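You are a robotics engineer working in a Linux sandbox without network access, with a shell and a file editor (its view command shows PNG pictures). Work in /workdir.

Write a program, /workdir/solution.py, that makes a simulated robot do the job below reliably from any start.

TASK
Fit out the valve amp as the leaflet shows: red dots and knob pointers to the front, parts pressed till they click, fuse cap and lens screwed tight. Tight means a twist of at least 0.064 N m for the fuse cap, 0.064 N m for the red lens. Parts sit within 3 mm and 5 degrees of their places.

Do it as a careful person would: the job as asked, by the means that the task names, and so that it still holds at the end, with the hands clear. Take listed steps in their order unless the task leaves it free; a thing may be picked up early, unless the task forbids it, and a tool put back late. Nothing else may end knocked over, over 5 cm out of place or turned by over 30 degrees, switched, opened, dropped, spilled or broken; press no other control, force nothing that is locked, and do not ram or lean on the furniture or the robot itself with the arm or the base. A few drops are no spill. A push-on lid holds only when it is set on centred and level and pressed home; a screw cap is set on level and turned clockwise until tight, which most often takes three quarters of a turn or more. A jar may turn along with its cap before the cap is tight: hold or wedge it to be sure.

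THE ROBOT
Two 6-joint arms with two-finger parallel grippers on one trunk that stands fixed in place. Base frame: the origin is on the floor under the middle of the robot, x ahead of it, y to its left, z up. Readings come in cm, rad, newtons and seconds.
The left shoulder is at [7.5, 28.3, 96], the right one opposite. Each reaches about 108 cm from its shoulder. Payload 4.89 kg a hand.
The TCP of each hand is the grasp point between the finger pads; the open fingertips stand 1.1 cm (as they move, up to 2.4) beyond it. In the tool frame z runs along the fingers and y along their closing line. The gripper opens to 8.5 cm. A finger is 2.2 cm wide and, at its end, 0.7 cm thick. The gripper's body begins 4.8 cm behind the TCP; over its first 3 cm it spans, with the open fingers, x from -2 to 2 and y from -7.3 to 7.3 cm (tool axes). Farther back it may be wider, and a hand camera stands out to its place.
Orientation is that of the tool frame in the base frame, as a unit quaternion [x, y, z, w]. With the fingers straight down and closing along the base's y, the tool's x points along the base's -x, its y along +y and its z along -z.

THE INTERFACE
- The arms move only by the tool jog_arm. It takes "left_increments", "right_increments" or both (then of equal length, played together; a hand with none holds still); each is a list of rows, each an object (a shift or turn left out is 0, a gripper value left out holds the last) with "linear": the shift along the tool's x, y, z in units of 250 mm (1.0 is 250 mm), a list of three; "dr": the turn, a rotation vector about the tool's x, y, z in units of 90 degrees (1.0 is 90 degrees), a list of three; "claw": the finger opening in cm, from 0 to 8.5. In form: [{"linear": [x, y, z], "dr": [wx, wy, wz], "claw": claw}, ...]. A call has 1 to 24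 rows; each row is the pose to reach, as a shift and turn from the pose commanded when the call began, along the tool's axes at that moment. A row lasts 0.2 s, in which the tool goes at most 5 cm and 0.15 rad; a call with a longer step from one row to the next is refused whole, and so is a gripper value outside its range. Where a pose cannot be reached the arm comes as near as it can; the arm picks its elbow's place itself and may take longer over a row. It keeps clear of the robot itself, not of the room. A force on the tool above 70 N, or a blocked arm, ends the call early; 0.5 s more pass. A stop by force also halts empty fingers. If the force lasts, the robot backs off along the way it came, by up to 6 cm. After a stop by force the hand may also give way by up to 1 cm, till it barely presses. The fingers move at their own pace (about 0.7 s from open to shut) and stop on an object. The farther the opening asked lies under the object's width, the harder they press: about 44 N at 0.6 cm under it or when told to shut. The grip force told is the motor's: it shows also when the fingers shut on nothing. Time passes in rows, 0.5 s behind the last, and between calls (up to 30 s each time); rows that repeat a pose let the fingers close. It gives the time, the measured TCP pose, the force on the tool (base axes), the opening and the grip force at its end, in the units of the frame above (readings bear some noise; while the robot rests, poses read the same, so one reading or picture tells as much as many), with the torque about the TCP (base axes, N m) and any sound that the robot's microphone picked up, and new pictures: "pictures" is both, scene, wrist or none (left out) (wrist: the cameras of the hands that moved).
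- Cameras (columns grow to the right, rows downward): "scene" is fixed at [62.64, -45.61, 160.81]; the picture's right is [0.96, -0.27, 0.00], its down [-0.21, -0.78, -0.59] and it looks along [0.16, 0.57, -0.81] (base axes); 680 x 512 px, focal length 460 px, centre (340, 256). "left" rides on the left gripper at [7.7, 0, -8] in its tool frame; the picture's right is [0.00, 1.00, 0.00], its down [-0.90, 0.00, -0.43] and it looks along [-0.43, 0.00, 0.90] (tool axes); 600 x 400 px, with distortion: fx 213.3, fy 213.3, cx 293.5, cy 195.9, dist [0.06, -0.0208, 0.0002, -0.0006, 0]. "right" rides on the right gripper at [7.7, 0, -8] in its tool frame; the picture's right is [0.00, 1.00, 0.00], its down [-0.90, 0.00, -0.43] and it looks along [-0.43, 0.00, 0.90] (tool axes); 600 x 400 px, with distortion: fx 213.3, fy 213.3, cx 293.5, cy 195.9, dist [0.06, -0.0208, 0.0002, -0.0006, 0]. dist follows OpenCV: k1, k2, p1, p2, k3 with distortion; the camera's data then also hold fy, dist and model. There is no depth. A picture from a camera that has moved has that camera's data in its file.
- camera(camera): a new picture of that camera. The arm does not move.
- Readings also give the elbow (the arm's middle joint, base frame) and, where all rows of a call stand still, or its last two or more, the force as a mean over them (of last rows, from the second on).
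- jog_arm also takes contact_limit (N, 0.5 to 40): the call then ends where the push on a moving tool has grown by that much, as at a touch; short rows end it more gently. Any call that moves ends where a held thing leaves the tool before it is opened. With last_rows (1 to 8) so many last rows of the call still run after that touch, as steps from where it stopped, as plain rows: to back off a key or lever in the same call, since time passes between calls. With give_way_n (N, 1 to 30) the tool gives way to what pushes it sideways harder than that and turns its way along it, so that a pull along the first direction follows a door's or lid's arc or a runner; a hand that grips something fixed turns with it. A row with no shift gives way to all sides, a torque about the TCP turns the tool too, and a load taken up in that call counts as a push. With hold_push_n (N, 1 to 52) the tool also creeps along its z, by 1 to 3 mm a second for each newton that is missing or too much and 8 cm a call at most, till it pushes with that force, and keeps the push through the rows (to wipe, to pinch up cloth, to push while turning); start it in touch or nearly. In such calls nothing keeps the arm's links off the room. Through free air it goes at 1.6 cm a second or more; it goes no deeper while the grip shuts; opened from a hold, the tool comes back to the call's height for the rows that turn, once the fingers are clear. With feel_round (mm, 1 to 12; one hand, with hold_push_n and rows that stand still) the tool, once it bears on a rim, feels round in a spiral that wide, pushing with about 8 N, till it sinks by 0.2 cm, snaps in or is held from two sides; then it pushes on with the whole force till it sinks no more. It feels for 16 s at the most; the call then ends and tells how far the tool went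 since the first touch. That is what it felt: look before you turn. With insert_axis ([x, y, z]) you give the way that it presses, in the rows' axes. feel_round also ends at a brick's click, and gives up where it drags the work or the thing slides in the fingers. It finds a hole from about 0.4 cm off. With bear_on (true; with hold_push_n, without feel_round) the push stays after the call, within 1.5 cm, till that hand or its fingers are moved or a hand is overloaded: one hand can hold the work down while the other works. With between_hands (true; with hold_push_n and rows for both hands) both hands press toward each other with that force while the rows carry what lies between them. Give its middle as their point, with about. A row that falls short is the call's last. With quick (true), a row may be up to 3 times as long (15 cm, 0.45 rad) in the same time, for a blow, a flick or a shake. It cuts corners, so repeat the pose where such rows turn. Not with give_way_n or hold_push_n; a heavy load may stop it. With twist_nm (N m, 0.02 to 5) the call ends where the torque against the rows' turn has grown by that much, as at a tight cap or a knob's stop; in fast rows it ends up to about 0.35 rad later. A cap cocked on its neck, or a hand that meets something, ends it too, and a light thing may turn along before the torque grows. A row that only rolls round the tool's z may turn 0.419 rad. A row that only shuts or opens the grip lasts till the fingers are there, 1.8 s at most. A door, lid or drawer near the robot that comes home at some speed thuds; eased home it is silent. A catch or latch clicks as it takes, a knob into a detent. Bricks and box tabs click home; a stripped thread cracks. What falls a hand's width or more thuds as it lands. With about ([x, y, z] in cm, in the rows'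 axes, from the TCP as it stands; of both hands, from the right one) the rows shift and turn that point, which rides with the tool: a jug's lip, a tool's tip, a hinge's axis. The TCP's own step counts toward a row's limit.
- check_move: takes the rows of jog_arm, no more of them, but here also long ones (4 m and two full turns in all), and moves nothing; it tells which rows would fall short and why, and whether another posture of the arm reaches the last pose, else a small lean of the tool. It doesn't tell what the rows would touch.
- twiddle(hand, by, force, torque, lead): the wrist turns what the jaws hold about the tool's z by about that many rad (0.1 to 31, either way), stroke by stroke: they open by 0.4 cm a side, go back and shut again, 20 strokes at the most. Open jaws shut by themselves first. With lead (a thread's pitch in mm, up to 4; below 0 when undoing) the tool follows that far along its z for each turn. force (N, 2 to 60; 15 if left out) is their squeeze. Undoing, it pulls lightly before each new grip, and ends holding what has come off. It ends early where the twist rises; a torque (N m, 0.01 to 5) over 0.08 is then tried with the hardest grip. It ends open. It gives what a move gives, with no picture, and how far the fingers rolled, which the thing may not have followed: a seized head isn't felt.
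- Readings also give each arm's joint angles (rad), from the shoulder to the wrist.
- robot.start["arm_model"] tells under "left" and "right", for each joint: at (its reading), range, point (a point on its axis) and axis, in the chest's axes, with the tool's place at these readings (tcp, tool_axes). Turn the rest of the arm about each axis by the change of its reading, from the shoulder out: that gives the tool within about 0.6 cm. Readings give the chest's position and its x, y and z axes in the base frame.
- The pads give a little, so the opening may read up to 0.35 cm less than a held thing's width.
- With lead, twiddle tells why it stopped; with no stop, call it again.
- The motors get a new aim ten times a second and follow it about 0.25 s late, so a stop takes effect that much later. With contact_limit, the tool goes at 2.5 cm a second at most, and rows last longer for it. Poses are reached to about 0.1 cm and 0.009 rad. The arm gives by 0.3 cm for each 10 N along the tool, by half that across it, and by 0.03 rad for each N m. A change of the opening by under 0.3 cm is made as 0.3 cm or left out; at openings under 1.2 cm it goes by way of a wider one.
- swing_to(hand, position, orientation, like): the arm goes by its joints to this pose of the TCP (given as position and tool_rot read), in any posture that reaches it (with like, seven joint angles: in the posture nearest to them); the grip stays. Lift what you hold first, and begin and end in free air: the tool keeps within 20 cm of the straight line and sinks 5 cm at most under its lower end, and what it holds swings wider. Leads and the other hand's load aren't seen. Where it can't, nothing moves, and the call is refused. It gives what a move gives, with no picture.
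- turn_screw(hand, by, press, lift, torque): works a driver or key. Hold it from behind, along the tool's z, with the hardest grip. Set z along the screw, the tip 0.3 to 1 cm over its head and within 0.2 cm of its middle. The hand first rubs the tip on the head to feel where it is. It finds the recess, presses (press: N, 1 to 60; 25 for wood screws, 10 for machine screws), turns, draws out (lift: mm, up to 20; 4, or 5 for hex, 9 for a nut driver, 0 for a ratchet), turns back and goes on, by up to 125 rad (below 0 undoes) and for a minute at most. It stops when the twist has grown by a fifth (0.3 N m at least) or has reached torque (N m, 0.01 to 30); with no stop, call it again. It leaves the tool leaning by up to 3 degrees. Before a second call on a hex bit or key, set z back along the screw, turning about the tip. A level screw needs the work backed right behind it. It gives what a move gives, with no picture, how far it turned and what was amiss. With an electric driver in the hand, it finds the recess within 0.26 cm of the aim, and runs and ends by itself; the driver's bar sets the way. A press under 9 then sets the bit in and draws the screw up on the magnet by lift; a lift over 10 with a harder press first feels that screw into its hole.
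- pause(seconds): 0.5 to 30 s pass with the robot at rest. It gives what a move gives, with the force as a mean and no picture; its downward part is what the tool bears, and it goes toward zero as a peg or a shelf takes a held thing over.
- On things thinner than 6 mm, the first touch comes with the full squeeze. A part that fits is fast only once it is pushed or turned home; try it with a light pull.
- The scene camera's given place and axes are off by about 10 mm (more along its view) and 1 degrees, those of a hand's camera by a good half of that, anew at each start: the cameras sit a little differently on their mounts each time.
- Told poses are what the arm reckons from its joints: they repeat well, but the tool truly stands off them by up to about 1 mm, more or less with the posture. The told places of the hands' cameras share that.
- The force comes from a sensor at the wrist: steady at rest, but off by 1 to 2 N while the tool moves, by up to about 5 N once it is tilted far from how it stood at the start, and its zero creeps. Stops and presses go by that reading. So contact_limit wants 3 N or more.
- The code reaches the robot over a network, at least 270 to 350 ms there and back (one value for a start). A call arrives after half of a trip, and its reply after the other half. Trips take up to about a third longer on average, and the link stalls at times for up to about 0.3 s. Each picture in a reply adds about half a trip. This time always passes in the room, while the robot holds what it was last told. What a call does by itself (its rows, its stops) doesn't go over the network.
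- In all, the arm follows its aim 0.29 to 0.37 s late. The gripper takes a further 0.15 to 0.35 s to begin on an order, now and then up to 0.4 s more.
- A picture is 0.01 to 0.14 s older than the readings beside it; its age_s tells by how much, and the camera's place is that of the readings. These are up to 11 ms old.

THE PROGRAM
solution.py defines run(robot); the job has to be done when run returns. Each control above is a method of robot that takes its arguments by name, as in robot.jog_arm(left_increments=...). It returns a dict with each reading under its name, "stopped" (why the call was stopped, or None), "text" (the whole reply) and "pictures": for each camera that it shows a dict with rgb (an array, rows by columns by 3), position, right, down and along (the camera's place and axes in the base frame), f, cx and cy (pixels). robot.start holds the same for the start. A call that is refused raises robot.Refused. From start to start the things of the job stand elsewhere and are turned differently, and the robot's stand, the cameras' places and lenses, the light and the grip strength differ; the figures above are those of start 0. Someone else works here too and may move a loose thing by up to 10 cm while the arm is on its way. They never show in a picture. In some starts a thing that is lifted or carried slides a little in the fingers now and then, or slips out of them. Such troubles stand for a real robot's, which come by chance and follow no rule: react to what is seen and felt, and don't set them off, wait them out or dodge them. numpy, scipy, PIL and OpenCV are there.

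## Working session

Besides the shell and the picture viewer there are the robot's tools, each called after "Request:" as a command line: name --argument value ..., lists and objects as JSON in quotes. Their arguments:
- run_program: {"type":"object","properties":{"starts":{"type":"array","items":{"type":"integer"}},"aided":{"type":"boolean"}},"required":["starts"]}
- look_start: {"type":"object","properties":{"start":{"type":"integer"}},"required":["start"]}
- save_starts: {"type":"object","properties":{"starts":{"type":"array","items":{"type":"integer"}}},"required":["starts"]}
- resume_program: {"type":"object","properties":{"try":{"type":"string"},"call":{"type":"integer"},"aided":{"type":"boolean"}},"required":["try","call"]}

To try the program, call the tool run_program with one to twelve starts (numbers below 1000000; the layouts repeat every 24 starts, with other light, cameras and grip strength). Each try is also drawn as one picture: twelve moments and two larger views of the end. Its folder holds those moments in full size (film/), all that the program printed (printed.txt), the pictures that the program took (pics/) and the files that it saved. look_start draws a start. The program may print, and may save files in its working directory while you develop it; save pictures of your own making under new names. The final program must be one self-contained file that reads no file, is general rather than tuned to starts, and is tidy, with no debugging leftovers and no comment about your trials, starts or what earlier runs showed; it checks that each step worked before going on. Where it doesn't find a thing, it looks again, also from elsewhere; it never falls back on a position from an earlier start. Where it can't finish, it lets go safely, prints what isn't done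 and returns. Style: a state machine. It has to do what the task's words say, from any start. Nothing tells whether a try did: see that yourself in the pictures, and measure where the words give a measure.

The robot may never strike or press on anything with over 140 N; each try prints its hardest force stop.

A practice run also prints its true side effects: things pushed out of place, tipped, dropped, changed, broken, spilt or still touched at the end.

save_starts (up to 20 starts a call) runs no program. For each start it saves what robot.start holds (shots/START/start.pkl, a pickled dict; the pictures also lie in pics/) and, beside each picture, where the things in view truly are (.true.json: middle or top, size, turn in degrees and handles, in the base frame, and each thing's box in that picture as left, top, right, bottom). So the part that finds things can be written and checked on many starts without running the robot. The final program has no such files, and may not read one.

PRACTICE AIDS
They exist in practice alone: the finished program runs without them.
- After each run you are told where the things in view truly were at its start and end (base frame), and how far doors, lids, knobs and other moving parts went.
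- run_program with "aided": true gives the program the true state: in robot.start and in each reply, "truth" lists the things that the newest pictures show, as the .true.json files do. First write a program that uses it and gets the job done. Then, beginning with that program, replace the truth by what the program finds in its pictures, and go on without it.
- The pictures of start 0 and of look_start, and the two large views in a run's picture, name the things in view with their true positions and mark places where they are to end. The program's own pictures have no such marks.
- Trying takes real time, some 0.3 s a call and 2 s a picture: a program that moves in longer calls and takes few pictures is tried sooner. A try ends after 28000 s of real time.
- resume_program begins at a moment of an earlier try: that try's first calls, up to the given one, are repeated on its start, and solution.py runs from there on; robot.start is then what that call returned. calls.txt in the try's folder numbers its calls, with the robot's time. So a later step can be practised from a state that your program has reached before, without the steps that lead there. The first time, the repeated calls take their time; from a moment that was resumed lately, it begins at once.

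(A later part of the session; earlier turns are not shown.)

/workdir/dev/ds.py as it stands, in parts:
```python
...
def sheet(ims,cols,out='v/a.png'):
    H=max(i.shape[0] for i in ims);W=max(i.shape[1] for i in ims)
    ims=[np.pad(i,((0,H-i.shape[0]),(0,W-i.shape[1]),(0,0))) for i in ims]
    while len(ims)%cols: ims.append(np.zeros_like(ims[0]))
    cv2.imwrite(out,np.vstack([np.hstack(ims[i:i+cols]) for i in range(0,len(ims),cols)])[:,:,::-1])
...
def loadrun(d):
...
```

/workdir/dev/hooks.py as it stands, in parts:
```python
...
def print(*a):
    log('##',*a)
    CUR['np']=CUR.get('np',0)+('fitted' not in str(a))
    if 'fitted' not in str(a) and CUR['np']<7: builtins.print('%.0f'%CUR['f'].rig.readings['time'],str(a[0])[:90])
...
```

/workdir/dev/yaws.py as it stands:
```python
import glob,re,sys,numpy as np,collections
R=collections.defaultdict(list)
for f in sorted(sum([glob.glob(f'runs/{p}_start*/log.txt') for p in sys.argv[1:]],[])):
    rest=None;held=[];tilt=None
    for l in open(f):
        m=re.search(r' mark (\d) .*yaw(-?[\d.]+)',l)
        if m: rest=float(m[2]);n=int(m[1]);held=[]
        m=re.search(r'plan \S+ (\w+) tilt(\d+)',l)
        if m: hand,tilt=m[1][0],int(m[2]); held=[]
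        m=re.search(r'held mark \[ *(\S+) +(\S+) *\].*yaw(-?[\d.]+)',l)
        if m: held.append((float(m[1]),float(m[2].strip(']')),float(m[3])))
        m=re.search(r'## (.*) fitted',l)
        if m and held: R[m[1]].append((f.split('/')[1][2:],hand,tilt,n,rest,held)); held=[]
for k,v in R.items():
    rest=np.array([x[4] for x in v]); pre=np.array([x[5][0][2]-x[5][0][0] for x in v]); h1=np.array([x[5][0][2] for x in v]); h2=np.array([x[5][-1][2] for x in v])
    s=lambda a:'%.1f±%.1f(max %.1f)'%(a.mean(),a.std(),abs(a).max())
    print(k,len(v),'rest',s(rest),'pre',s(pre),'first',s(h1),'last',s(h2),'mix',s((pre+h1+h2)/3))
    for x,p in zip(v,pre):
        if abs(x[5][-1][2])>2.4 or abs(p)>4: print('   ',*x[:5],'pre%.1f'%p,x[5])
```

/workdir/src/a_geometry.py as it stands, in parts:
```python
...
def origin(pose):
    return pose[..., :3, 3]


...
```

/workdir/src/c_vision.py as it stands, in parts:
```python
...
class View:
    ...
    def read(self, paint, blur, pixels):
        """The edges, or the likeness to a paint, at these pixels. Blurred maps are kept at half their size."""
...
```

View /workdir/runs/023_start20/film.png

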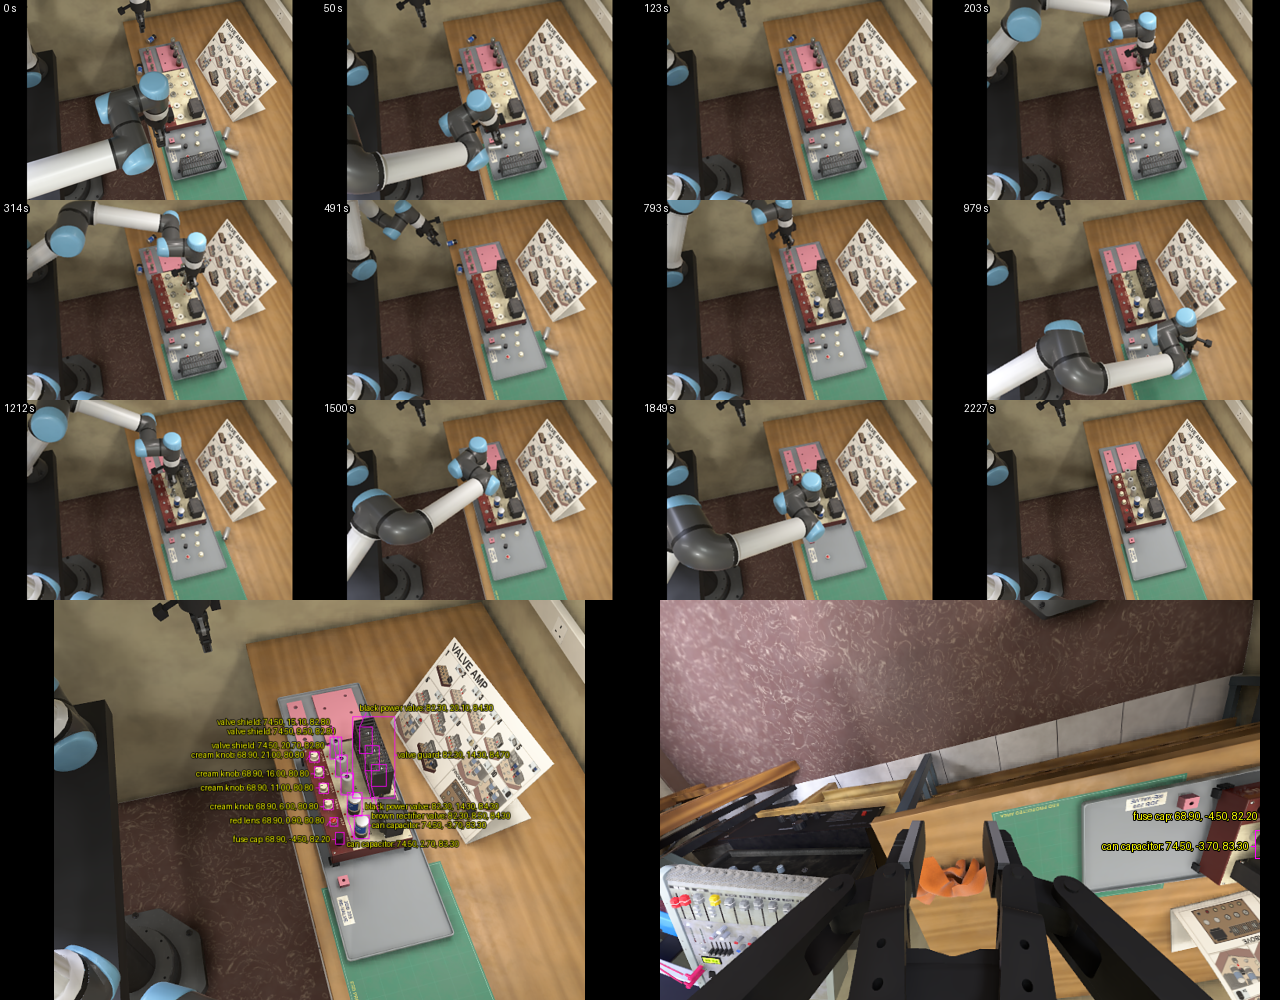

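```bash
cd /workdir; rm -rf /workdir/dev/src_023; cp -r src dev/src_023; python dev/yaws.py 023; grep -h "tighten" runs/023_*/log.txt | cut -c1-170; grep -c "press_on_top\|FELT" runs/023_*/log.txt
```

```text
power valve 20 rest 0.2±0.4(max 1.0) pre 0.6±1.5(max 6.6) first 0.0±0.7(max 1.4) last 0.1±0.6(max 1.2) mix 0.3±0.7(max 2.7)
    3_start20 l 0 2 0.1 pre6.6 [(-5.94, 0.27, 0.7), (-0.11, 0.32, 0.9)]
rectifier 10 rest 0.2±0.8(max 1.6) pre 0.6±1.6(max 3.0) first 0.1±1.2(max 2.7) last 0.2±1.1(max 2.7) mix 0.3±0.9(max 2.1)
    3_start9 l 0 3 1.6 pre1.0 [(1.66, 0.33, 2.7), (0.42, 0.26, 2.7)]
capacitor 20 rest -0.1±1.0(max 2.2) pre -0.7±2.0(max 6.3) first -0.3±1.3(max 2.5) last -0.1±1.4(max 2.5) mix -0.4±1.0(max 1.9)
    3_start11 l 0 2 -0.6 pre-0.8 [(-1.7, 0.87, -2.5), (0.24, 0.7, -2.5)]
    3_start15 l 0 2 -0.4 pre-6.3 [(6.66, 0.48, 0.4), (0.91, 0.47, 0.8)]
    3_start20 l 0 5 -1.3 pre-5.8 [(5.32, 0.52, -0.5), (0.85, 0.49, 0.8)]
small valve 30 rest -0.6±1.3(max 2.9) pre -1.7±4.1(max 18.0) first 0.1±1.3(max 2.4) last -0.1±1.7(max 4.5) mix -0.6±2.0(max 8.0)
    3_start10 l 0 2 -0.9 pre-9.3 [(7.61, 0.47, -1.7), (-0.37, 0.54, -2.2)]
    3_start15 l 0 2 -1.0 pre-11.0 [(12.54, 0.62, 1.5), (-0.61, 0.67, 0.2)]
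    3_start19 l 0 2 -2.2 pre-18.0 [(16.49, 0.68, -1.5), (-2.54, 0.57, -3.8), (-0.17, 0.62, -4.5)]
    3_start4 l 0 2 -0.5 pre-0.6 [(-1.15, 1.12, -1.7), (-0.73, 1.06, -3.0)]
    3_start9 l 0 2 -0.4 pre-0.2 [(1.75, 0.67, 1.5), (0.83, 0.66, 2.9)]
knob 40 rest -0.0±2.1(max 7.0) pre 0.7±2.9(max 9.2) first -0.2±1.2(max 3.0) last -0.0±1.2(max 2.9) mix 0.1±1.6(max 5.0)
    3_start11 l 0 2 1.5 pre4.5 [(-6.37, 0.47, -1.9), (-1.75, 0.53, -1.5)]
    3_start13 r 0 2 -3.7 pre-5.8 [(3.78, 0.42, -2.0), (1.56, 0.44, -1.3)]
    3_start20 r 0 2 2.3 pre4.2 [(-3.67, 0.41, 0.5), (-2.38, 0.41, 0.8)]
    3_start20 r 0 3 7.0 pre9.2 [(-6.25, 0.38, 3.0), (-2.59, 0.41, 2.9)]
    3_start9 l 0 7 -3.4 pre-5.2 [(3.7, 0.24, -1.5), (1.97, 0.25, -1.0)]
1902   tighten 0.020 0.015 0.015 0.025 -0.010 0.005 -0.010 0.035 0.085 0.095 0.070 0.075 0.110 0.095 screw turned1087 ERR[0.03 0.07 0.12] tilt0
1946   tighten 0.015 0.010 0.015 0.020 0.010 0.015 0.070 0.115 0.100 0.090 0.015 0.075 0.075 0.100 screw turned1104 ERR[0.06 0.1  0.13] tilt0
1991   tighten 0.000 0.005 0.005 0.000 0.020 0.035 0.070 0.075 0.040 0.125 0.035 0.040 0.130 0.150 release turned1104 ERR[0.06 0.11 0.13] tilt0
2238   tighten -0.025 -0.025 -0.020 -0.020 -0.015 -0.005 0.000 0.015 0.020 0.015 0.015 0.015 -0.005 -0.030 screw turned996 ERR[-0.07  0.08  0.14] tilt0
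2297   tighten -0.005 0.000 0.000 -0.005 0.060 0.090 0.105 0.095 0.105 0.085 0.095 0.135 0.120 0.225 release turned1076 ERR[-0.01  0.1   0.28] tilt0
1711   tighten 0.060 0.060 0.060 0.065 0.095 0.150 0.160 0.160 0.155 0.155 0.165 0.140 0.165 0.155 release turned1067 
1967   tighten 0.045 0.045 0.045 0.050 0.095 0.100 0.110 0.105 0.095 0.115 0.125 0.135 0.145 0.150 release turned1084 
1782   tighten 0.000 0.000 0.005 0.010 0.000 -0.010 0.025 0.085 0.085 0.090 0.100 0.115 0.120 0.120 release turned1063 
2075   tighten -0.005 -0.010 -0.005 0.000 0.035 0.070 0.085 0.095 0.105 0.115 0.105 0.105 0.100 0.095 release turned1072 
1721   tighten -0.030 -0.030 -0.030 -0.030 -0.045 -0.050 -0.010 0.030 -0.010 -0.020 -0.015 -0.015 -0.050 0.000 screw turned1122 
1750   tighten -0.020 -0.020 -0.020 -0.020 0.090 0.090 0.085 0.085 0.155 release turned1123 
2003   tighten -0.025 -0.030 -0.030 -0.025 0.055 0.055 0.055 0.075 0.090 0.080 0.075 0.075 0.075 0.090 release turned1069 
1818   tighten -0.015 -0.015 -0.005 -0.005 0.005 -0.020 -0.005 -0.005 0.000 0.015 -0.015 0.085 0.060 0.035 screw turned1082 
1845   tighten -0.020 -0.015 -0.010 -0.010 0.095 0.095 0.105 0.250 release turned1083 
2097   tighten -0.015 -0.020 -0.025 -0.025 0.015 -0.035 -0.035 -0.005 0.035 0.040 0.055 0.060 0.050 0.070 release turned1062 
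1863   tighten 0.040 0.040 0.040 0.045 0.105 0.110 0.115 0.120 0.130 0.140 0.150 0.155 0.145 0.145 release turned1062 
2114   tighten 0.045 0.045 0.045 0.050 0.115 0.120 0.100 0.095 0.095 0.085 0.100 0.060 0.130 0.135 screw turned1089 
2137   tighten 0.065 0.070 0.065 0.065 0.185 0.270 0.270 release turned1090 
1945   tighten -0.020 -0.020 -0.020 -0.020 0.005 0.020 0.005 0.015 0.020 -0.010 -0.025 0.075 0.060 0.065 screw turned1086 
1969   tighten 0.005 0.000 -0.005 -0.005 0.115 0.110 0.190 release turned1087 
2217   tighten -0.020 -0.020 -0.015 -0.015 0.050 0.040 0.040 0.040 0.055 0.050 0.075 0.060 0.085 0.070 release turned1064 
1915   tighten 0.010 0.010 0.005 0.005 0.090 0.050 0.015 0.070 0.000 0.000 0.000 0.045 0.075 0.060 screw turned1085 
1960   tighten 0.005 0.000 0.000 0.000 0.095 0.055 0.025 0.065 0.065 0.130 0.050 0.165 0.110 0.095 release turned1086 
2215   tighten -0.015 -0.020 -0.015 -0.015 0.060 0.065 0.095 0.100 0.110 0.125 0.105 release turned1072 
1801   tighten -0.005 -0.005 0.000 -0.005 0.055 0.055 0.070 0.055 0.080 0.055 0.085 0.115 0.085 0.060 release turned1060 
2045   tighten 0.025 0.015 0.015 0.015 0.095 0.095 0.090 0.100 0.120 0.100 0.110 0.100 0.100 0.095 release turned1063 
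1970   tighten 0.015 0.015 0.020 0.020 0.110 0.130 0.120 0.125 0.140 0.155 0.135 0.225 release turned1085 
2242   tighten 0.005 0.000 0.000 0.000 0.065 0.060 0.085 0.065 0.065 0.110 0.110 0.095 0.080 0.095 release turned1062 
runs/023_start10/log.txt:4
runs/023_start11/log.txt:1
runs/023_start13/log.txt:1
runs/023_start15/log.txt:0
runs/023_start18/log.txt:0
runs/023_start19/log.txt:1
runs/023_start20/log.txt:0
runs/023_start4/log.txt:0
runs/023_start8/log.txt:1
runs/023_start9/log.txt:1
```

```bash
cd /workdir && cat dev/x_screw.py dev/x_tw.py dev/x_truthheld.py; grep -h " call " runs/02[0-3]_*/log.txt | grep -o -i -E "crack[a-z]*|thud[a-z]*|click[a-z]*|snap" | sort | uniq -c; sed -n '/fuse fitted/,$p' runs/023_start9/log.txt | cut -c1-150 | tail -50
```

```text
def setup(f): f.jobs=f.jobs[-3:]
def setup(f): f.jobs=f.jobs[-3:]
def screw(self):
    rig,h=self.rig,self.hand; T0=rig.tool(h)
    for by in (0.5,1,2,3,6,12,12):
        t=rig.readings['time']
        r=rig.robot.twiddle(hand=h,by=by,force=20,torque=0.1,lead=1.0); rig.readings.update(r)
        d=inverse(T0)@rig.tool(h)
        log('TW',by,'dt%.1f'%(r['time']-t),'roll%.1f'%heading(axis_of(d,'x')),origin(d),'gap',r[h+'_finger_gap'],rig.force(h),r[h+'_moment'],r.get('heard'),r['stopped'],[l for l in r['text'].split('\n') if not l.startswith(('left','right','chest','time'))])
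        rig.view(h); log([(t['name'],t['centre'],t['yaw']) for t in CUR['truth'] if t['name'] in('fuse cap','red lens')])
        if r['stopped']: break
    return self.release
Fitter.screw=screw

def _see(self,view,with_mark):
    held,tool=self.rig.held[self.hand],self.rig.tool(self.hand); p=self.held
    T=[t for t in CUR.get('truth') or [] if t['name']==NAMES[p.kind.name] and length(p.middle-t['centre'])<3]
    if T:
        t=min(T,key=lambda t:length(p.middle-t['centre'])); e=t['centre']-p.middle
        if length(e)>.33:
            log('  SLIP world',e,'tool',e@tool[:3,:3],'tilt',t['tilt']); held.pose=inverse(tool)@shift(*e)@p.pose
    if with_mark and p.kind.mark:
        degrees,clarity=CUR['mark']=_fm(p.kind,self.held.pose,[Evidence(view,[])])
        if clarity>CLEAR_MARK: held.pose=held.pose@turn('z',degrees)
    log('  held',np.array(CUR.get('mark',0)) if with_mark and p.kind.mark else '',terr(self.held))
    return True
Fitter.see_held=_see
      5 snap
      4 thud
1732 ## fuse fitted
1742   exam r 2 fuse cap [ -2.9 -25.4   0.    0.   -0.1   0. ] m0.51 
1742   plan 2.2 right tilt0 lean0 tip0.6 w 1.88 -> None
1767   held 
1774    call 4.5 F [-1.5 -1.4 -0.8] M0.010 gap 1.89 over0.34  the force on the tool change
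1780    press 2@0.22 10@0.22 -1@0.26 
1780   rolls -58.333333333376544 41.66666666669753
1784    stroke 42 [ 2.3 -2.6 -2.5] [ 0.03 -0.   -0.05]
1796    stroke 142 [ 6.8 -2.2 -0.6] [0.03 0.01 0.05]
1810    stroke 242 [ 4.9 -0.5 -0.6] [-0.05  0.05  0.  ]
1824    stroke 341 [ 0.4  0.  -0.7] [-0.04  0.03 -0.04]
1836    stroke 440 [ 5.   0.6 -1. ] [ 0.01 -0.01  0.02]
1850    stroke 540 [ 0.1  0.3 -0.3] [-0.02  0.01 -0.06]
1865    stroke 640 [-1.5  3.  -1. ] [-0.04 -0.01 -0.04]
1878    stroke 740 [ 1.6 -2.9 -0.1] [ 0.03 -0.02 -0.03]
1893    stroke 840 [ 3.2  3.8 -3.5] [-0.03  0.02 -0.03]
1909    stroke 939 [-2.   1.6  1.6] [-0.06  0.01  0.08]
1920    stroke 1039 [ 0.4 -0.3 -1. ] [ 0.01 -0.04 -0.03]
1930    call 0.06 F [ 0.5  0.2 -0.9] M-0.070 gap 1.89 over0.27  the torque grew by the amoun
1930    stroke 1085 [ 0.5  0.2 -0.9] [0.02 0.04 0.01]
1970   tighten 0.015 0.015 0.020 0.020 0.110 0.130 0.120 0.125 0.140 0.155 0.135 0.225 release turned1085 
1975 ## fuse cap fitted
1986   exam r 2 lens [ -3.4 -30.6   0.    0.    0.    0. ] m0.45 
1986   plan 3.8 right tilt0 lean0 tip0.1 w 1.8 -> None
2012   held 
2020    call 4.5 F [ 0.3 -0.4  0.2] M-0.020 gap 1.77 over0.43  the force on the tool change
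2025    press 5@0.43 9@0.43 -0@0.43 
2025   rolls -36.0 36.0
2029    stroke 36 [ 0.5  0.1 -0.7] [-0.    0.   -0.01]
2038    stroke 108 [ 0.4  0.2 -0.8] [-0.02  0.    0.01]
2048    stroke 179 [ 0.1  0.1 -0.9] [-0.   -0.01 -0.03]
2059    stroke 251 [ 0.   0.5 -0.9] [-0.   -0.01 -0.01]
2070    stroke 323 [ 0.5  0.2 -1.1] [ 0.01 -0.01  0.01]
2082    stroke 395 [ 0.  -0.3 -0.6] [ 0.01 -0.   -0.05]
2094    stroke 467 [-2.1  2.1  1.4] [-0.03 -0.01  0.04]
2105    stroke 539 [ 0.3 -0.1  1.5] [-0.01 -0.01  0.01]
2117    stroke 612 [ 1.6 -1.4 -0.9] [ 0.07 -0.02  0.04]
2129    stroke 684 [-1.9  2.5 -0.6] [-0.07 -0.   -0.03]
2141    stroke 755 [0.5 0.4 1.5] [ 0.01 -0.01  0.05]
2153    stroke 827 [-1.3  2.6 -1.1] [-0.04 -0.   -0.05]
2165    stroke 899 [-2.1 -1.5 -0.3] [ 0.03 -0.03 -0.01]
2176    stroke 971 [ 3.  -4.2 -0.3] [ 0.08 -0.   -0.03]
2188    stroke 1042 [ 1.6 -2.   0.9] [-0.02  0.04  0.08]
2197    call 0.06 F [ 0.1  0.2 -0.6] M-0.060 gap 1.77 over0.39  the torque grew by the amoun
2197    stroke 1062 [ 0.1  0.2 -0.6] [-0.03  0.01 -0.04]
2242   tighten 0.005 0.000 0.000 0.000 0.065 0.060 0.085 0.065 0.065 0.110 0.110 0.095 0.080 0.095 release turned1062 
2246 ## lens fitted
```

```bash
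cd /workdir && cat runs/019_start0/printed.txt | cut -c1-220 | head -40; tail -40 runs/019_start0/log.txt | cut -c1-200
```

```text
END notes 0 fitted 3 t 453.9 cpu34
  87   amp [81.49  8.51 79.71] 0.01 ['left', 'right'] True
 130   exam r 3 shield [-10.5 -28.2 270.    1.    0.   -0.5] m0.22 ERR[ 0.06 -3.56 -1.44] tilt0
 144   exam l 2 capacitor [-6.8 44.7 87.9  1.  -0.   2.4] m0.35 ERR[ 0.    0.02 -0.03] tilt90
 164   exam l 3 capacitor [-1.2 44.8 -3.9  1.  -0.   2. ] m0.31 ERR[0.   0.   0.01] tilt90
 164   stock cag0.48 rec0.35 pow0.35 pow0.37 cap0.31 cap0.35 kno0.48 kno0.46 kno0.42 kno0.42 fus0.56 len0.40 shi0.42 shi0.37 shi0.22 sma0.28 sma0.24 sma0.21 fus0.26
 179   exam r 2 fuse [ -8.5 -21.  180.    3.    0.    0. ] m0.25 ERR[0.03 0.03 0.03] tilt0
 195   exam r 3 shield [-10.6 -28.6 450.6   1.    0.   -1.2] m0.21 ERR[-0.02 -3.97 -1.44] tilt0
 195   plan 3.1 right tilt0 lean0 tip2.0 w 0.6 -> None
 215   held ERR[0.03 0.14 0.09] tilt1
 222    call 4.5 F [ 0.3 -0.3  1.4] M0.020 gap 0.64 over0.10  the force on the tool change
 226 ## fuse fitted
 236   exam r 2 fuse cap [ -3.  -25.4   0.    0.   -0.1   0. ] m0.49 
 236   plan 2.3 right tilt0 lean0 tip0.6 w 1.88 -> None
 264   held 
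 270    call 4.5 F [ 0.2 -0.2  1. ] M-0.020 gap 1.88 over0.36  the force on the tool change
 276    press 4@0.35 6@0.35 0@0.36 
 282 TW 0.5 dt5.8 roll28.8 [-0.01  0.03  0.01] gap 2.84 [ 0.4 -0.3  0.3] [0.02, 0.06, -0.01] None None ['fingers rolled: 0.506', 'strokes: 1']
 282 [('fuse cap', [73.9, -4.5, 82.5], 107.0)]
 290 TW 1 dt7.6 roll86.0 [-0.07  0.1   0.  ] gap 2.84 [ 0.7 -0.7  0.6] [0.09, 0.11, 0.0] None None ['fingers rolled: 0.995', 'strokes: 1']
 290 [('fuse cap', [73.9, -4.5, 82.4], 50.0)]
 298 TW 2 dt8.9 roll-159.4 [-0.06  0.06  0.03] gap 2.84 [ 0.1 -0.2  0.1] [0.02, 0.03, -0.01] None None ['fingers rolled: 2.007', 'strokes: 2']
 298 [('fuse cap', [73.9, -4.5, 82.4], -65.0)]
 322 TW 3 dt23.9 roll-167.3 [-0.09  0.03  0.04] gap 2.84 [ 0.9 -0.1 -0.2] [0.02, 0.14, -0.01] None None ['fingers rolled: 3.002', 'strokes: 3']
 322 [('fuse cap', [73.9, -4.5, 82.4], 125.0)]
 351 TW 6 dt28.3 roll176.6 [-0.04  0.01  0.14] gap 2.84 [ 0.7 -0.1  0.1] [0.02, 0.11, -0.01] None None ['fingers rolled: 6.004', 'strokes: 3']
 351 [('fuse cap', [73.9, -4.5, 82.3], 144.0)]
 387 TW 12 dt36.3 roll126.9 [-0.06  0.    0.25] gap 2.76 [ 1.  -0.2 -0.3] [0.02, 0.13, -0.01] None the twist at the wrist rose to the torque asked for ['fingers rolled: 6.039', 'strokes: 4', 'stopped:
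 387 [('fuse cap', [73.9, -4.5, 82.2], 145.0)]
 391 ## fuse cap fitted
 396   exam r 1 lens [ -3.5 -30.4   0.    0.    0.1   0. ] m0.38 
 396   plan 3.6 right tilt0 lean0 tip0.1 w 1.8 -> None
 425   held 
 432    call 4.5 F [ 0.7  0.  -0.2] M0.000 gap 1.76 over0.64  the force on the tool change
 436    press 6@0.63 -0@0.64 
 441 TW 0.5 dt5.7 roll28.3 [ 0.06  0.03 -0.02] gap 2.76 [ 0.6 -0.4 -0.7] [0.04, 0.11, -0.01] None None ['fingers rolled: 0.506', 'strokes: 1']
 441 [('fuse cap', [73.9, -4.5, 82.2], 145.0)]
 444 TW 1 dt3.1 roll28.3 [ 0.06  0.03 -0.02] gap 0.0 [ 1.  -0.2 -0.5] [0.02, 0.15, -0.01] None the jaws are shut, and hold nothing ['fingers rolled: 0.0', 'strokes: 0', 'stopped: the jaws are shut, an
 444 [('fuse cap', [73.9, -4.5, 82.2], 145.0)]
 449 ## lens fitted
```

```bash
cd /workdir && grep -B3 -A3 "slipped out" runs/02[0-3]_*/log.txt | cut -c6-190; grep -h "slid in" runs/02[0-3]_*/log.txt | cut -c1-80 | awk '{$1="";print}' | sort | uniq -c; grep -l "slid in" runs/02[0-3]_*/log.txt; grep -B6 -A6 "FELT" runs/023_start1[0139]/log.txt | cut -c10-170 | head -120
```

```text
021_start16/log.txt-1211   exam r 3 shield [  9.1 -23.9   6.3   1.   -0.1   0.6] m0.38 ERR[-0.03  0.03 -0.05] tilt90
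021_start16/log.txt-1211   plan 11.3 right tilt60 lean30 tip2.6 w 2.9 -> [ -9.  35. 180.   0.   0.   0.]
021_start16/log.txt-1236    call F [ 0.9 -0.8  0. ] M0.010 gap 1.96 over2.47  the held thing left the tool
021_start16/log.txt:1236 ## lift: the shield has slipped out
021_start16/log.txt-1238 ## the shield is no longer where it was
021_start16/log.txt-1254   stock kno52 kno51 kno46 kno41 fus57 len40 shi42 fus26 shi41
021_start16/log.txt-1270   exam r 3 shield [  8.6 -23.8   4.7   1.   -0.1   0.8] m0.37 ERR[-0.03  0.1  -0.08] tilt90

023_start20/log.txt- 410 ## cage fitted
023_start20/log.txt- 426   exam l 3 capacitor [ -3.1  45.2 212.7   1.    0.    0.2] m0.39 ERR[ 0.03 -0.03  0.03] tilt90
023_start20/log.txt- 426   plan 10.4 left tilt45 lean45 tip2.7 w 3.2 -> [  0.   31.8 180.    3.    0.    0. ]
023_start20/log.txt: 447 ## lift: the capacitor has slipped out
023_start20/log.txt- 449 ## the capacitor is no longer where it was
023_start20/log.txt- 454    call F [-0.4  0.5 -1.4] M-0.010 gap 8.53  thud None
023_start20/log.txt- 486   exam l 3 capacitor [-15.1  44.9 186.4   1.   -0.   -0.5] m0.41 ERR[ 0.01  0.02 -0.01] tilt90
     10  ## the capacitor has slid in the fingers
      4  ## the shield has slid in the fingers
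runs/021_start12/log.txt
runs/021_start16/log.txt
runs/021_start22/log.txt
runs/022_start17/log.txt
runs/022_start5/log.txt
runs/022_start6/log.txt
runs/022_start7/log.txt
runs/023_start11/log.txt
runs/023_start20/log.txt
start10/log.txt- 305 ## rectifier fitted
start10/log.txt- 316   exam l 2 cage [  0.  -36.   -0.1   0.   -0.1   0. ] m0.43 
start10/log.txt- 316   plan 3.9 left tilt15 lean15 tip6.1 w 5.2 -> None
start10/log.txt- 340   held 
start10/log.txt- 352    call 4.5 F [ 0.1 -0.5  0. ] M-0.030 gap 5.19 over0.19  the force on the tool change
start10/log.txt- 366    press 6@0.17 12@0.20 17@0.15 23@0.14 29@0.07 28@-0.21 2@-0.16 
start10/log.txt: 366   FELT 0.19450636805807164 
start10/log.txt- 378    call 4.5 F [0.3 0.  1.2] M-0.040 gap 0.0   the force on the tool change
start10/log.txt- 390    press 6@92.36 14@92.34 19@92.32 24@92.31 30@92.22 1@92.26 click
start10/log.txt- 392 ## cage fitted
start10/log.txt- 404   exam l 2 capacitor [  0.1  25.  180.    3.   -0.    0. ] m0.39 ERR[ 0.01  0.   -0.03] tilt0 yaw-35.0
start10/log.txt- 404   mark 2 ERR[ 0.01  0.   -0.03] tilt0 yaw-0.4
start10/log.txt- 404   plan 1.2 left tilt0 lean0 tip2.6 w 3.2 -> None

start10/log.txt- 910   held ERR[ 0.29 -0.01 -0.14] tilt1
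start10/log.txt- 918    call 4.5 F [ 2.6  0.6 -1.2] M-0.050 gap 2.77 over1.60  the force on the tool change
start10/log.txt- 928    press 0@1.36 5@1.19 8@1.19 10@1.18 0@1.19 
start10/log.txt- 935    call 8 4 F [1.4 0.5 1.3] M-0.050 gap 2.77 over0.03  it sank and bears again, or  : [0.21, -0.04, -1.14]
start10/log.txt- 937    call 4.5 F [1.6 1.1 1. ] M-0.100 gap 2.77 over0.03  the force on the tool change
start10/log.txt- 949    press 7@0.02 12@0.01 17@0.01 22@-0.09 13@-1.00 3@-0.99 
start10/log.txt: 949   FELT 0.03128399554890393 ERR[ 0.26  0.04 -0.09] tilt1
start10/log.txt- 962    call 4.5 F [1.3 0.3 0.8] M-0.030 gap 0.0   the force on the tool change
start10/log.txt- 976    press 4@88.36 11@88.33 16@88.31 20@88.27 27@88.22 30@88.18 2@88.25 click
start10/log.txt- 978 ## shield fitted
start10/log.txt- 995   exam r 0 shield [ 18.4 -26.1 307.1   1.    0.   -1.2] m0.47 ERR[-6.75  6.18  0.04] tilt90
start10/log.txt- 995 ## the shield is no longer where it was
start10/log.txt-1011   stock kno50 kno50 kno48 kno44 fus55 len39 fus30 shi44

start10/log.txt-1250   plan 3.9 right tilt0 lean0 tip0.5 w 2.0 -> None
start10/log.txt-1275   held mark [-1.51  0.21] ERR[-0.06 -0.02  0.06] tilt0 yaw2.1
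start10/log.txt-1282    call 4.5 F [-0.9  1.5  1.6] M0.010 gap 1.95 over0.34  the force on the tool change
start10/log.txt-1288    press 8@0.33 10@0.32 1@0.34 
start10/log.txt-1290   held mark [-0.43  0.19] ERR[-0.12  0.03  0.21] tilt1 yaw2.2
start10/log.txt-1302    press 7@0.33 13@0.32 19@0.31 25@0.29 25@0.04 3@0.06 
start10/log.txt:1302   FELT 0.3355131289405193 ERR[-0.05  0.07  0.21] tilt1 yaw2.2
start10/log.txt-1303   held mark [-0.06  0.17] ERR[-0.05  0.07  0.21] tilt1 yaw2.4
start10/log.txt-1316    call 4.5 F [0.1 1.5 2.4] M0.010 gap 0.0   the force on the tool change
start10/log.txt-1328    press 8@84.16 13@84.15 19@84.14 26@84.12 28@84.05 2@84.08 click
start10/log.txt-1329 ## knob fitted
start10/log.txt-1349   exam l 2 knob [ -2.6 -20.    0.    0.   -0.1   0. ] m0.55 ERR[-0.    0.06 -0.04] tilt0 yaw130.0
start10/log.txt-1349   mark 2 ERR[-0.    0.06 -0.04] tilt0 yaw0.2

start10/log.txt-1449   mark 7 ERR[0.01 0.09 0.01] tilt0 yaw0.7
start10/log.txt-1449   plan 3.4 right tilt0 lean0 tip0.5 w 2.0 -> None
start10/log.txt-1474   held mark [0.21 0.21] ERR[-0.03  0.03  0.01] tilt0 yaw1.1
start10/log.txt-1482    call 4.5 F [0.1 1.1 0.4] M0.010 gap 1.95 over0.13  the force on the tool change
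start10/log.txt-1483   held mark [-0.03  0.23] ERR[-0.01 -0.01  0.  ] tilt0 yaw0.6
start10/log.txt-1495    press 6@0.12 13@0.11 18@0.11 24@0.04 26@-0.20 0@-0.16 
start10/log.txt:1495   FELT 0.12546159555461145 ERR[-0.01  0.07  0.  ] tilt1 yaw1.6
start10/log.txt-1497   held mark [-1.53  0.22] ERR[-0.01  0.07  0.  ] tilt1 yaw1.0
start10/log.txt-1500   held mark [-0.52  0.22] ERR[-0.01  0.08 -0.01] tilt1 yaw1.3
start10/log.txt-1512    call 4.5 F [-0.9  1.4  0.5] M0.000 gap 0.0   the force on the tool change
start10/log.txt-1524    press 7@84.17 13@84.16 18@84.15 26@84.14 31@84.02 3@84.04 click
start10/log.txt-1526 ## knob fitted
start10/log.txt-1537   exam r 2 knob [  2.8 -20.    0.    0.    0.    0. ] m0.51 ERR[-0.05  0.02  0.04] tilt0 yaw150.0

start11/log.txt-1725   exam r 2 lens [ -3.5 -30.6   0.    0.    0.1   0. ] m0.43 
start11/log.txt-1725   plan 3.6 right tilt0 lean0 tip0.1 w 1.8 -> None
start11/log.txt-1751   held 
start11/log.txt-1758    call 4.5 F [-1.2  0.6  1.8] M0.060 gap 1.76 over0.47  the force on the tool change
start11/log.txt-1764    press 7@0.47 11@0.47 1@0.47 
start11/log.txt-1772    hemmed 0@0.69 7@0.66 8@0.65 1@0.49 True
start11/log.txt:1772   FELT 0.235 
start11/log.txt-1772   rolls -24.0 54.0
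start11/log.txt-1774    stroke 54 [ 2.1 -1.2  0.5] [ 0.04 -0.01 -0.01]
start11/log.txt-1785    stroke 132 [-0.8  1.  -2.3] [-0.01 -0.02 -0.09]
start11/log.txt-1797    stroke 210 [3.2 1.1 0.4] [ 0.03 -0.02  0.01]
start11/log.txt-1808    stroke 288 [-0.4  1.6 -2.3] [-0.03  0.01 -0.05]
start11/log.txt-1819    stroke 366 [-1.2  1.2  1. ] [-0.01 -0.01 -0.04]

start13/log.txt-1010 ## shield fitted
start13/log.txt-1031   exam r 3 shield [ 17.1 -29.9 136.8   1.    0.    0.4] m0.63 ERR[ 0.04 -0.03  0.03] tilt90
start13/log.txt-1031   plan 11.1 right tilt45 lean45 tip0.7 w 2.9 -> None
start13/log.txt-1064   held ERR[ 0.05 -0.03 -0.03] tilt0
start13/log.txt-1073    call 4.5 F [0.9 1.3 1.4] M-0.220 gap 2.88 over0.14  the force on the tool change
start13/log.txt-1095    press 7@0.13 11@0.12 16@0.12 22@0.12 26@0.12 33@0.12 37@0.12 44@0.12 49@0.11 54@0.11 3@0.14 
start13/log.txt:1095   FELT 0.144693331708865 ERR[ 0.   -0.04  0.02] tilt1
start13/log.txt-1107    call 4.5 F [0.8 1.  1.3] M-0.150 gap 0.0   the force on the tool change
start13/log.txt-1119    press 6@88.26 11@88.24 16@88.22 20@88.18 25@88.12 0@88.18 click
start13/log.txt-1121 ## shield fitted
start13/log.txt-1141   exam r 3 shield [ 14.9 -21.7 279.7   1.   -0.    0.7] m0.55 ERR[-0.03 -0.05 -0.  ] tilt90
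start13/log.txt-1141   plan 3.9 right tilt90 lean15 tip2.9 w 5.8 -> [ -9.5 -34.  270.    1.    0.    0. ]
start13/log.txt-1166   held ERR[-0.07 -0.04 -0.06] tilt89

start19/log.txt- 814    hemmed -0@0.98 1@1.00 1@0.97 2@0.87 False
start19/log.txt- 832    call 8 2 F [ 0.3 -1.3  7.7] M0.020 gap 3.21 over0.53  None uch: [0.0, 0.0, -0.32]
start19/log.txt- 833   held mark [0.82 0.58] ERR[-0.04  0.   -0.16] tilt1 yaw-0.4
start19/log.txt- 836   held mark [-0.15  0.51] ERR[-0.06  0.02 -0.17] tilt1 yaw-1.2
start19/log.txt- 839   held mark [-0.23  0.52] ERR[-0.05  0.02 -0.17] tilt1 yaw-1.3
start19/log.txt- 851    press 13@0.52 19@0.50 24@0.42 27@0.36 27@-0.00 8@-0.01 
start19/log.txt: 851   FELT 0.5186205703957825 ERR[0.02 0.04 0.03] tilt5 yaw-1.3
start19/log.txt- 852   held mark [0.34 0.31] ERR[0.02 0.04 0.03] tilt5 yaw-0.9
start19/log.txt- 864    call 4.5 F [-0.4 -1.3  1.4] M0.000 gap 0.0   the force on the tool change
start19/log.txt- 876    press 8@89.59 12@89.59 18@89.58 24@89.62 26@89.31 1@89.32 click
start19/log.txt- 877 ## capacitor fitted
start19/log.txt- 887   exam l 2 small valve [ -7.9  28.4 180.    3.    0.    0. ] m0.36 ERR[ 0.12 -0.09 -0.13] tilt0 yaw24.9
start19/log.txt- 887   mark 2 ERR[ 0.12 -0.09 -0.13] tilt0 yaw-1.1
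```

```bash
cd /workdir && awk '$0 ~ / 4[3-5][0-9]\./' runs/023_start20/calls.txt | head -20; cat > /tmp/d1.py <<'EOF'
exec(open('dev/ds.py').read())
D,V=loadrun('023_start20')
W=[v for v in V if 430<v.d['time']<460]
for v in W: print(v.d['time'],v.d['state'],v.d['gaps'],origin(v.tool).round(1),[(t['centre'],t['tilt']) for t in v.d['truth'] if 'capac' in t['name']])
sheet([v.rgb[::-1,::-1] for v in W[:3]],3)
EOF
python /tmp/d1.py; grep -n -B4 -A6 "did not get through\|thud" runs/02[0-3]_*/log.txt | cut -c6-190 | head -120
```

```text
212 434.9 s jog_arm
213 436.1 s jog_arm
214 436.4 s camera
215 440.1 s jog_arm
216 441.4 s jog_arm
217 442.8 s jog_arm
218 445.1 s jog_arm
219 445.4 s camera
220 447.4 s jog_arm
221 449.4 s jog_arm
222 452.2 s jog_arm
223 454.2 s jog_arm
224 455.6 s jog_arm
225 455.9 s camera
226 457.9 s jog_arm
227 459.1 s jog_arm
228 459.5 s camera
436.1 pick {'left': 5.0, 'right': 8.5} [69.7 51.3 80.4] [([61.7, 33.2, 75.6], 90), ([73.4, 53.7, 75.6], 90)]
445.1 lift {'left': 3.2, 'right': 8.5} [72.7 53.2 76.8] [([61.7, 33.2, 75.6], 90), ([73.4, 53.7, 75.6], 90)]
455.6 look_around {'left': 8.5, 'right': 8.5} [68.6 53.1 90. ] [([61.7, 33.2, 75.6], 90), ([61.4, 53.4, 75.6], 90)]
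459.1 look_around {'left': 8.5, 'right': 8.5} [74.9 51.7 93.2] [([61.7, 33.2, 75.6], 90), ([61.4, 53.4, 75.6], 90)]
020_start0/log.txt-116-1160    call 4.5 F [-1.7 -0.7  0.3] M0.090 gap 3.08 over2.49  the force on the tool change
020_start0/log.txt-117-1168    press 2@2.36 4@2.25 6@2.24 0@2.26 
020_start0/log.txt-118-1176    call 8 4 F [-1.4 -1.1  6.9] M0.110 gap 3.0 over-2.20  None : [-0.93, 0.11, -4.54]
020_start0/log.txt-119-1178    press 2@-2.20 
020_start0/log.txt:120:1183    call F [-0.4 -1.5 -1.2] M0.100 gap 3.44  thud None
020_start0/log.txt-121-1191    call 4.5 F [-0.5 -0.3 -0.4] M0.010 gap 0.0   the force on the tool change
020_start0/log.txt-122-1212    press 4@87.15 11@87.15 15@86.97 20@86.83 24@86.73 30@86.64 35@86.52 38@86.35 44@86.25 48@86.14 -1@86.25 
020_start0/log.txt-123-1221    call 7 F [ 0.  -0.4 -1.4] M0.100 gap 3.52   the force on the tool change
020_start0/log.txt-124-1223 ## press_on_top: the shield does not click home
020_start0/log.txt-125-1226    call F [-0.5 -0.5 -1.6] M0.040 gap 2.08 over6.43 pop None
020_start0/log.txt-126-1226 ## the shield is no longer where it was

021_start16/log.txt-100- 973 ## small valve fitted
021_start16/log.txt-101- 990   exam r 3 shield [ 16.8 -27.7 426.3   1.   -0.   -0.5] m0.41 ERR[ 0.03 -0.05  0.04] tilt90
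021_start16/log.txt-102- 990   plan 12.5 right tilt60 lean29 tip1.7 w 2.9 -> [ -1.5  27.  180.    0.    0.    0. ]
021_start16/log.txt-103-1021    call F [ 0.  -0.2 -0.5] M-0.030 gap 1.96 over10.03  the held thing left the tool
021_start16/log.txt:104:1021 ## carry: the right arm did not get through: stopped in row 6 (right hand): the held thing left the tool; the commanded pose is now the measured one
021_start16/log.txt-105-1023 ## the shield is no longer where it was
021_start16/log.txt-106-1042   stock kno52 kno51 kno46 kno41 fus57 len40 shi42 shi38 fus26 shi40
021_start16/log.txt-107-1061   exam r 3 shield [ 19.7 -30.7  88.2   1.   -0.    0.7] m0.46 ERR[ 0.04 -0.01  0.01] tilt90
021_start16/log.txt-108-1061   plan 12.5 right tilt60 lean31 tip2.6 w 2.9 -> [ -9.  25. 180.   0.   0.   0.]
021_start16/log.txt-109-1099 ## the shield has slid in the fingers
021_start16/log.txt-110-1099   held ERR[ 0.44 -0.05 -0.16] tilt1

022_start17/log.txt-100-1047   exam r 3 shield [ 16.  -33.8  89.3   1.    0.    0.3] m0.47 ERR[-0.07 -0.02  0.11] tilt90
022_start17/log.txt-101-1047   plan 18.5 right tilt105 lean21 tip3.9 w 2.9 -> [-9. -7. 90.  1.  0.  0.]
022_start17/log.txt-102-1075   held ERR[-0.02 -0.05  0.02] tilt90
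022_start17/log.txt-103-1082    call 4.5 F [-0.8 -0.6 -0.2] M-0.020 gap 2.8 over0.05  the force on the tool change
022_start17/log.txt:104:1086    call F [-0.2 -0.2 -0.3] M-0.020 gap 4.73  thud, thud None
022_start17/log.txt-105-1108   exam l 0 shield [-9. -7. 90.  1.  0.  0.] m0.34 ERR[ -7.01 -19.27  -1.25] tilt0
022_start17/log.txt-106-1108 ## the shield is no longer where it was
022_start17/log.txt-107-1136   exam l 0 shield [  1.7 -12.4   0.    0.    0.    0. ] m0.22 ERR[-12.48  13.55   7.26] tilt90
022_start17/log.txt-108-1148   exam l 0 shield [  4.5 -11.4   0.    2.    0.    0. ] m0.21 ERR[-9.73 14.56 13.64] tilt90
022_start17/log.txt-109-1148   stock kno52 kno51 kno50 kno48 fus49 len43 shi46 fus27
022_start17/log.txt-110-1186   exam l 0 shield [  3.2  -7.9 168.7   1.    0.2  -3.2] m0.27 ERR[  5.21 -20.19   4.93] tilt0

022_start17/log.txt-141-1635 ## pick: touched something at the shield
022_start17/log.txt-142-1659   exam r 3 shield [ -7.3 -36.4 180.    1.   -0.    3.2] m0.35 ERR[0.2  0.09 0.06] tilt90
022_start17/log.txt-143-1659   plan 1.9 right tilt90 lean3 tip2.9 w 5.8 -> [ -9.5 -34.  270.    1.    0.    0. ]
022_start17/log.txt-144-1694    call F [-0.4  0.1  2.1] M0.000 gap 5.04 over5.20  the held thing left the tool
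022_start17/log.txt:145:1694 ## carry: the right arm did not get through: stopped in row 7 (right hand): the held thing left the tool; the commanded pose is now the measured one
022_start17/log.txt-146-1696 ## the shield is no longer where it was
022_start17/log.txt-147-1730   exam r 0 shield [ -9.6 -30.2  10.1   1.   -0.1   1.9] m0.03 ERR[-1.29  3.11  0.23] tilt90
022_start17/log.txt-148-1730   stock kno52 kno51 kno50 kno48 fus49 len43 fus27 shi35
022_start17/log.txt-149-1748   stock kno52 kno51 kno50 kno48 fus49 len43 fus27 shi35
022_start17/log.txt-150-1797   amp [86.49 13.42 79.72] -0.02 ['left', 'right'] True
022_start17/log.txt-151-1797   stock kno52 kno51 kno50 kno48 fus49 len43 fus27 shi35

022_start3/log.txt-30- 369 ## rectifier fitted
022_start3/log.txt-31- 384   exam r 2 cage [ -0. -36.   0.   0.  -0.   0.] m0.44 
022_start3/log.txt-32- 384   plan 3.0 right tilt15 lean15 tip6.1 w 5.2 -> None
022_start3/log.txt-33- 402    call F [0.1 1.2 0.6] M-0.010 gap 4.43 over11.21  the held thing left the tool
022_start3/log.txt:34: 402 ## carry: the right arm did not get through: stopped in row 20 (right hand): the held thing left the tool; the commanded pose is now the measured one
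022_start3/log.txt-35- 404 ## the cage is no longer where it was
022_start3/log.txt-36- 428   stock cap41 cap36 kno48 kno46 kno45 kno43 fus52 len39 shi40 shi41 shi32 sma43 sma37 sma36 fus24
022_start3/log.txt-37- 447   stock cap41 cap36 kno48 kno46 kno45 kno43 fus52 len39 shi40 shi41 shi32 sma43 sma37 sma36 fus24
022_start3/log.txt-38- 500   amp [76.49  3.56 79.63] 0.03 ['left', 'right'] True
022_start3/log.txt-39- 500   stock cap41 cap36 kno48 kno46 kno45 kno43 fus52 len39 shi40 shi41 shi32 sma43 sma37 sma36 fus24
022_start3/log.txt-40- 546   amp [76.49  3.56 79.63] 0.03 ['left', 'right'] True

022_start3/log.txt-98-1688   amp [76.49  3.56 79.63] 0.03 ['left', 'right'] True
022_start3/log.txt-99-1688   stock cap41 cap36 kno48 kno46 kno45 kno43 fus52 len39 shi40 shi41 shi32 sma43 sma37 sma36 fus24
022_start3/log.txt-100-1740   amp [76.49  3.56 79.63] 0.03 ['left', 'right'] True
022_start3/log.txt-101-1750   stock cap41 cap36 kno48 kno46 kno45 kno43 fus52 len39 shi40 shi41 shi32 sma43 sma37 sma36 fus24 cag23
022_start3/log.txt:102:1752 ## inspect: the right arm did not get through: None
022_start3/log.txt-103-1754    call F [-4.4  3.2 16.3] M-0.200 gap 8.15   the force on the tool passed
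022_start3/log.txt:104:1754 ## inspect: the right arm did not get through: stopped in row 3 (right hand): the force on the tool passed its limit at 81 N (the readings are from after the
022_start3/log.txt:105:1756 ## inspect: the right arm did not get through: None
022_start3/log.txt-106-1758    call F [-3.9  3.7 18.3] M-0.230 gap 8.21   the force on the tool passed
022_start3/log.txt:107:1758 ## inspect: the right arm did not get through: stopped in row 3 (right hand): the force on the tool passed its limit at 72 N (the readings are from after the
022_start3/log.txt-108-1758 ## not done: cage, capacitor, capacitor, small valve, small valve, small valve, shield, shield, shield, knob, knob, knob, knob, fuse, fuse cap, lens

023_start20/log.txt-36- 426   exam l 3 capacitor [ -3.1  45.2 212.7   1.    0.    0.2] m0.39 ERR[ 0.03 -0.03  0.03] tilt90
023_start20/log.txt-37- 426   plan 10.4 left tilt45 lean45 tip2.7 w 3.2 -> [  0.   31.8 180.    3.    0.    0. ]
023_start20/log.txt-38- 447 ## lift: the capacitor has slipped out
023_start20/log.txt-39- 449 ## the capacitor is no longer where it was
023_start20/log.txt:40: 454    call F [-0.4  0.5 -1.4] M-0.010 gap 8.53  thud None
023_start20/log.txt-41- 486   exam l 3 capacitor [-15.1  44.9 186.4   1.   -0.   -0.5] m0.41 ERR[ 0.01  0.02 -0.01] tilt90
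023_start20/log.txt-42- 486   stock cap38 kno51 kno48 kno46 kno42 fus58 len41 shi56 shi46 shi43 sma41 sma38 sma37 fus35 cap41
023_start20/log.txt-43- 500   exam l 3 capacitor [-15.1  44.9 186.1   1.   -0.   -0.6] m0.41 ERR[ 0.   -0.01 -0.01] tilt90
023_start20/log.txt-44- 500   plan 11.0 left tilt45 lean44 tip2.7 w 3.2 -> [  0.   31.8 180.    3.    0.    0. ]
023_start20/log.txt-45- 531   held ERR[ 0.02 -0.04  0.06] tilt0 yaw-78.2
023_start20/log.txt-46- 538    call 4.5 F [-1.6  2.6 -0.1] M-0.220 gap 3.13 over0.06  the force on the tool change
```

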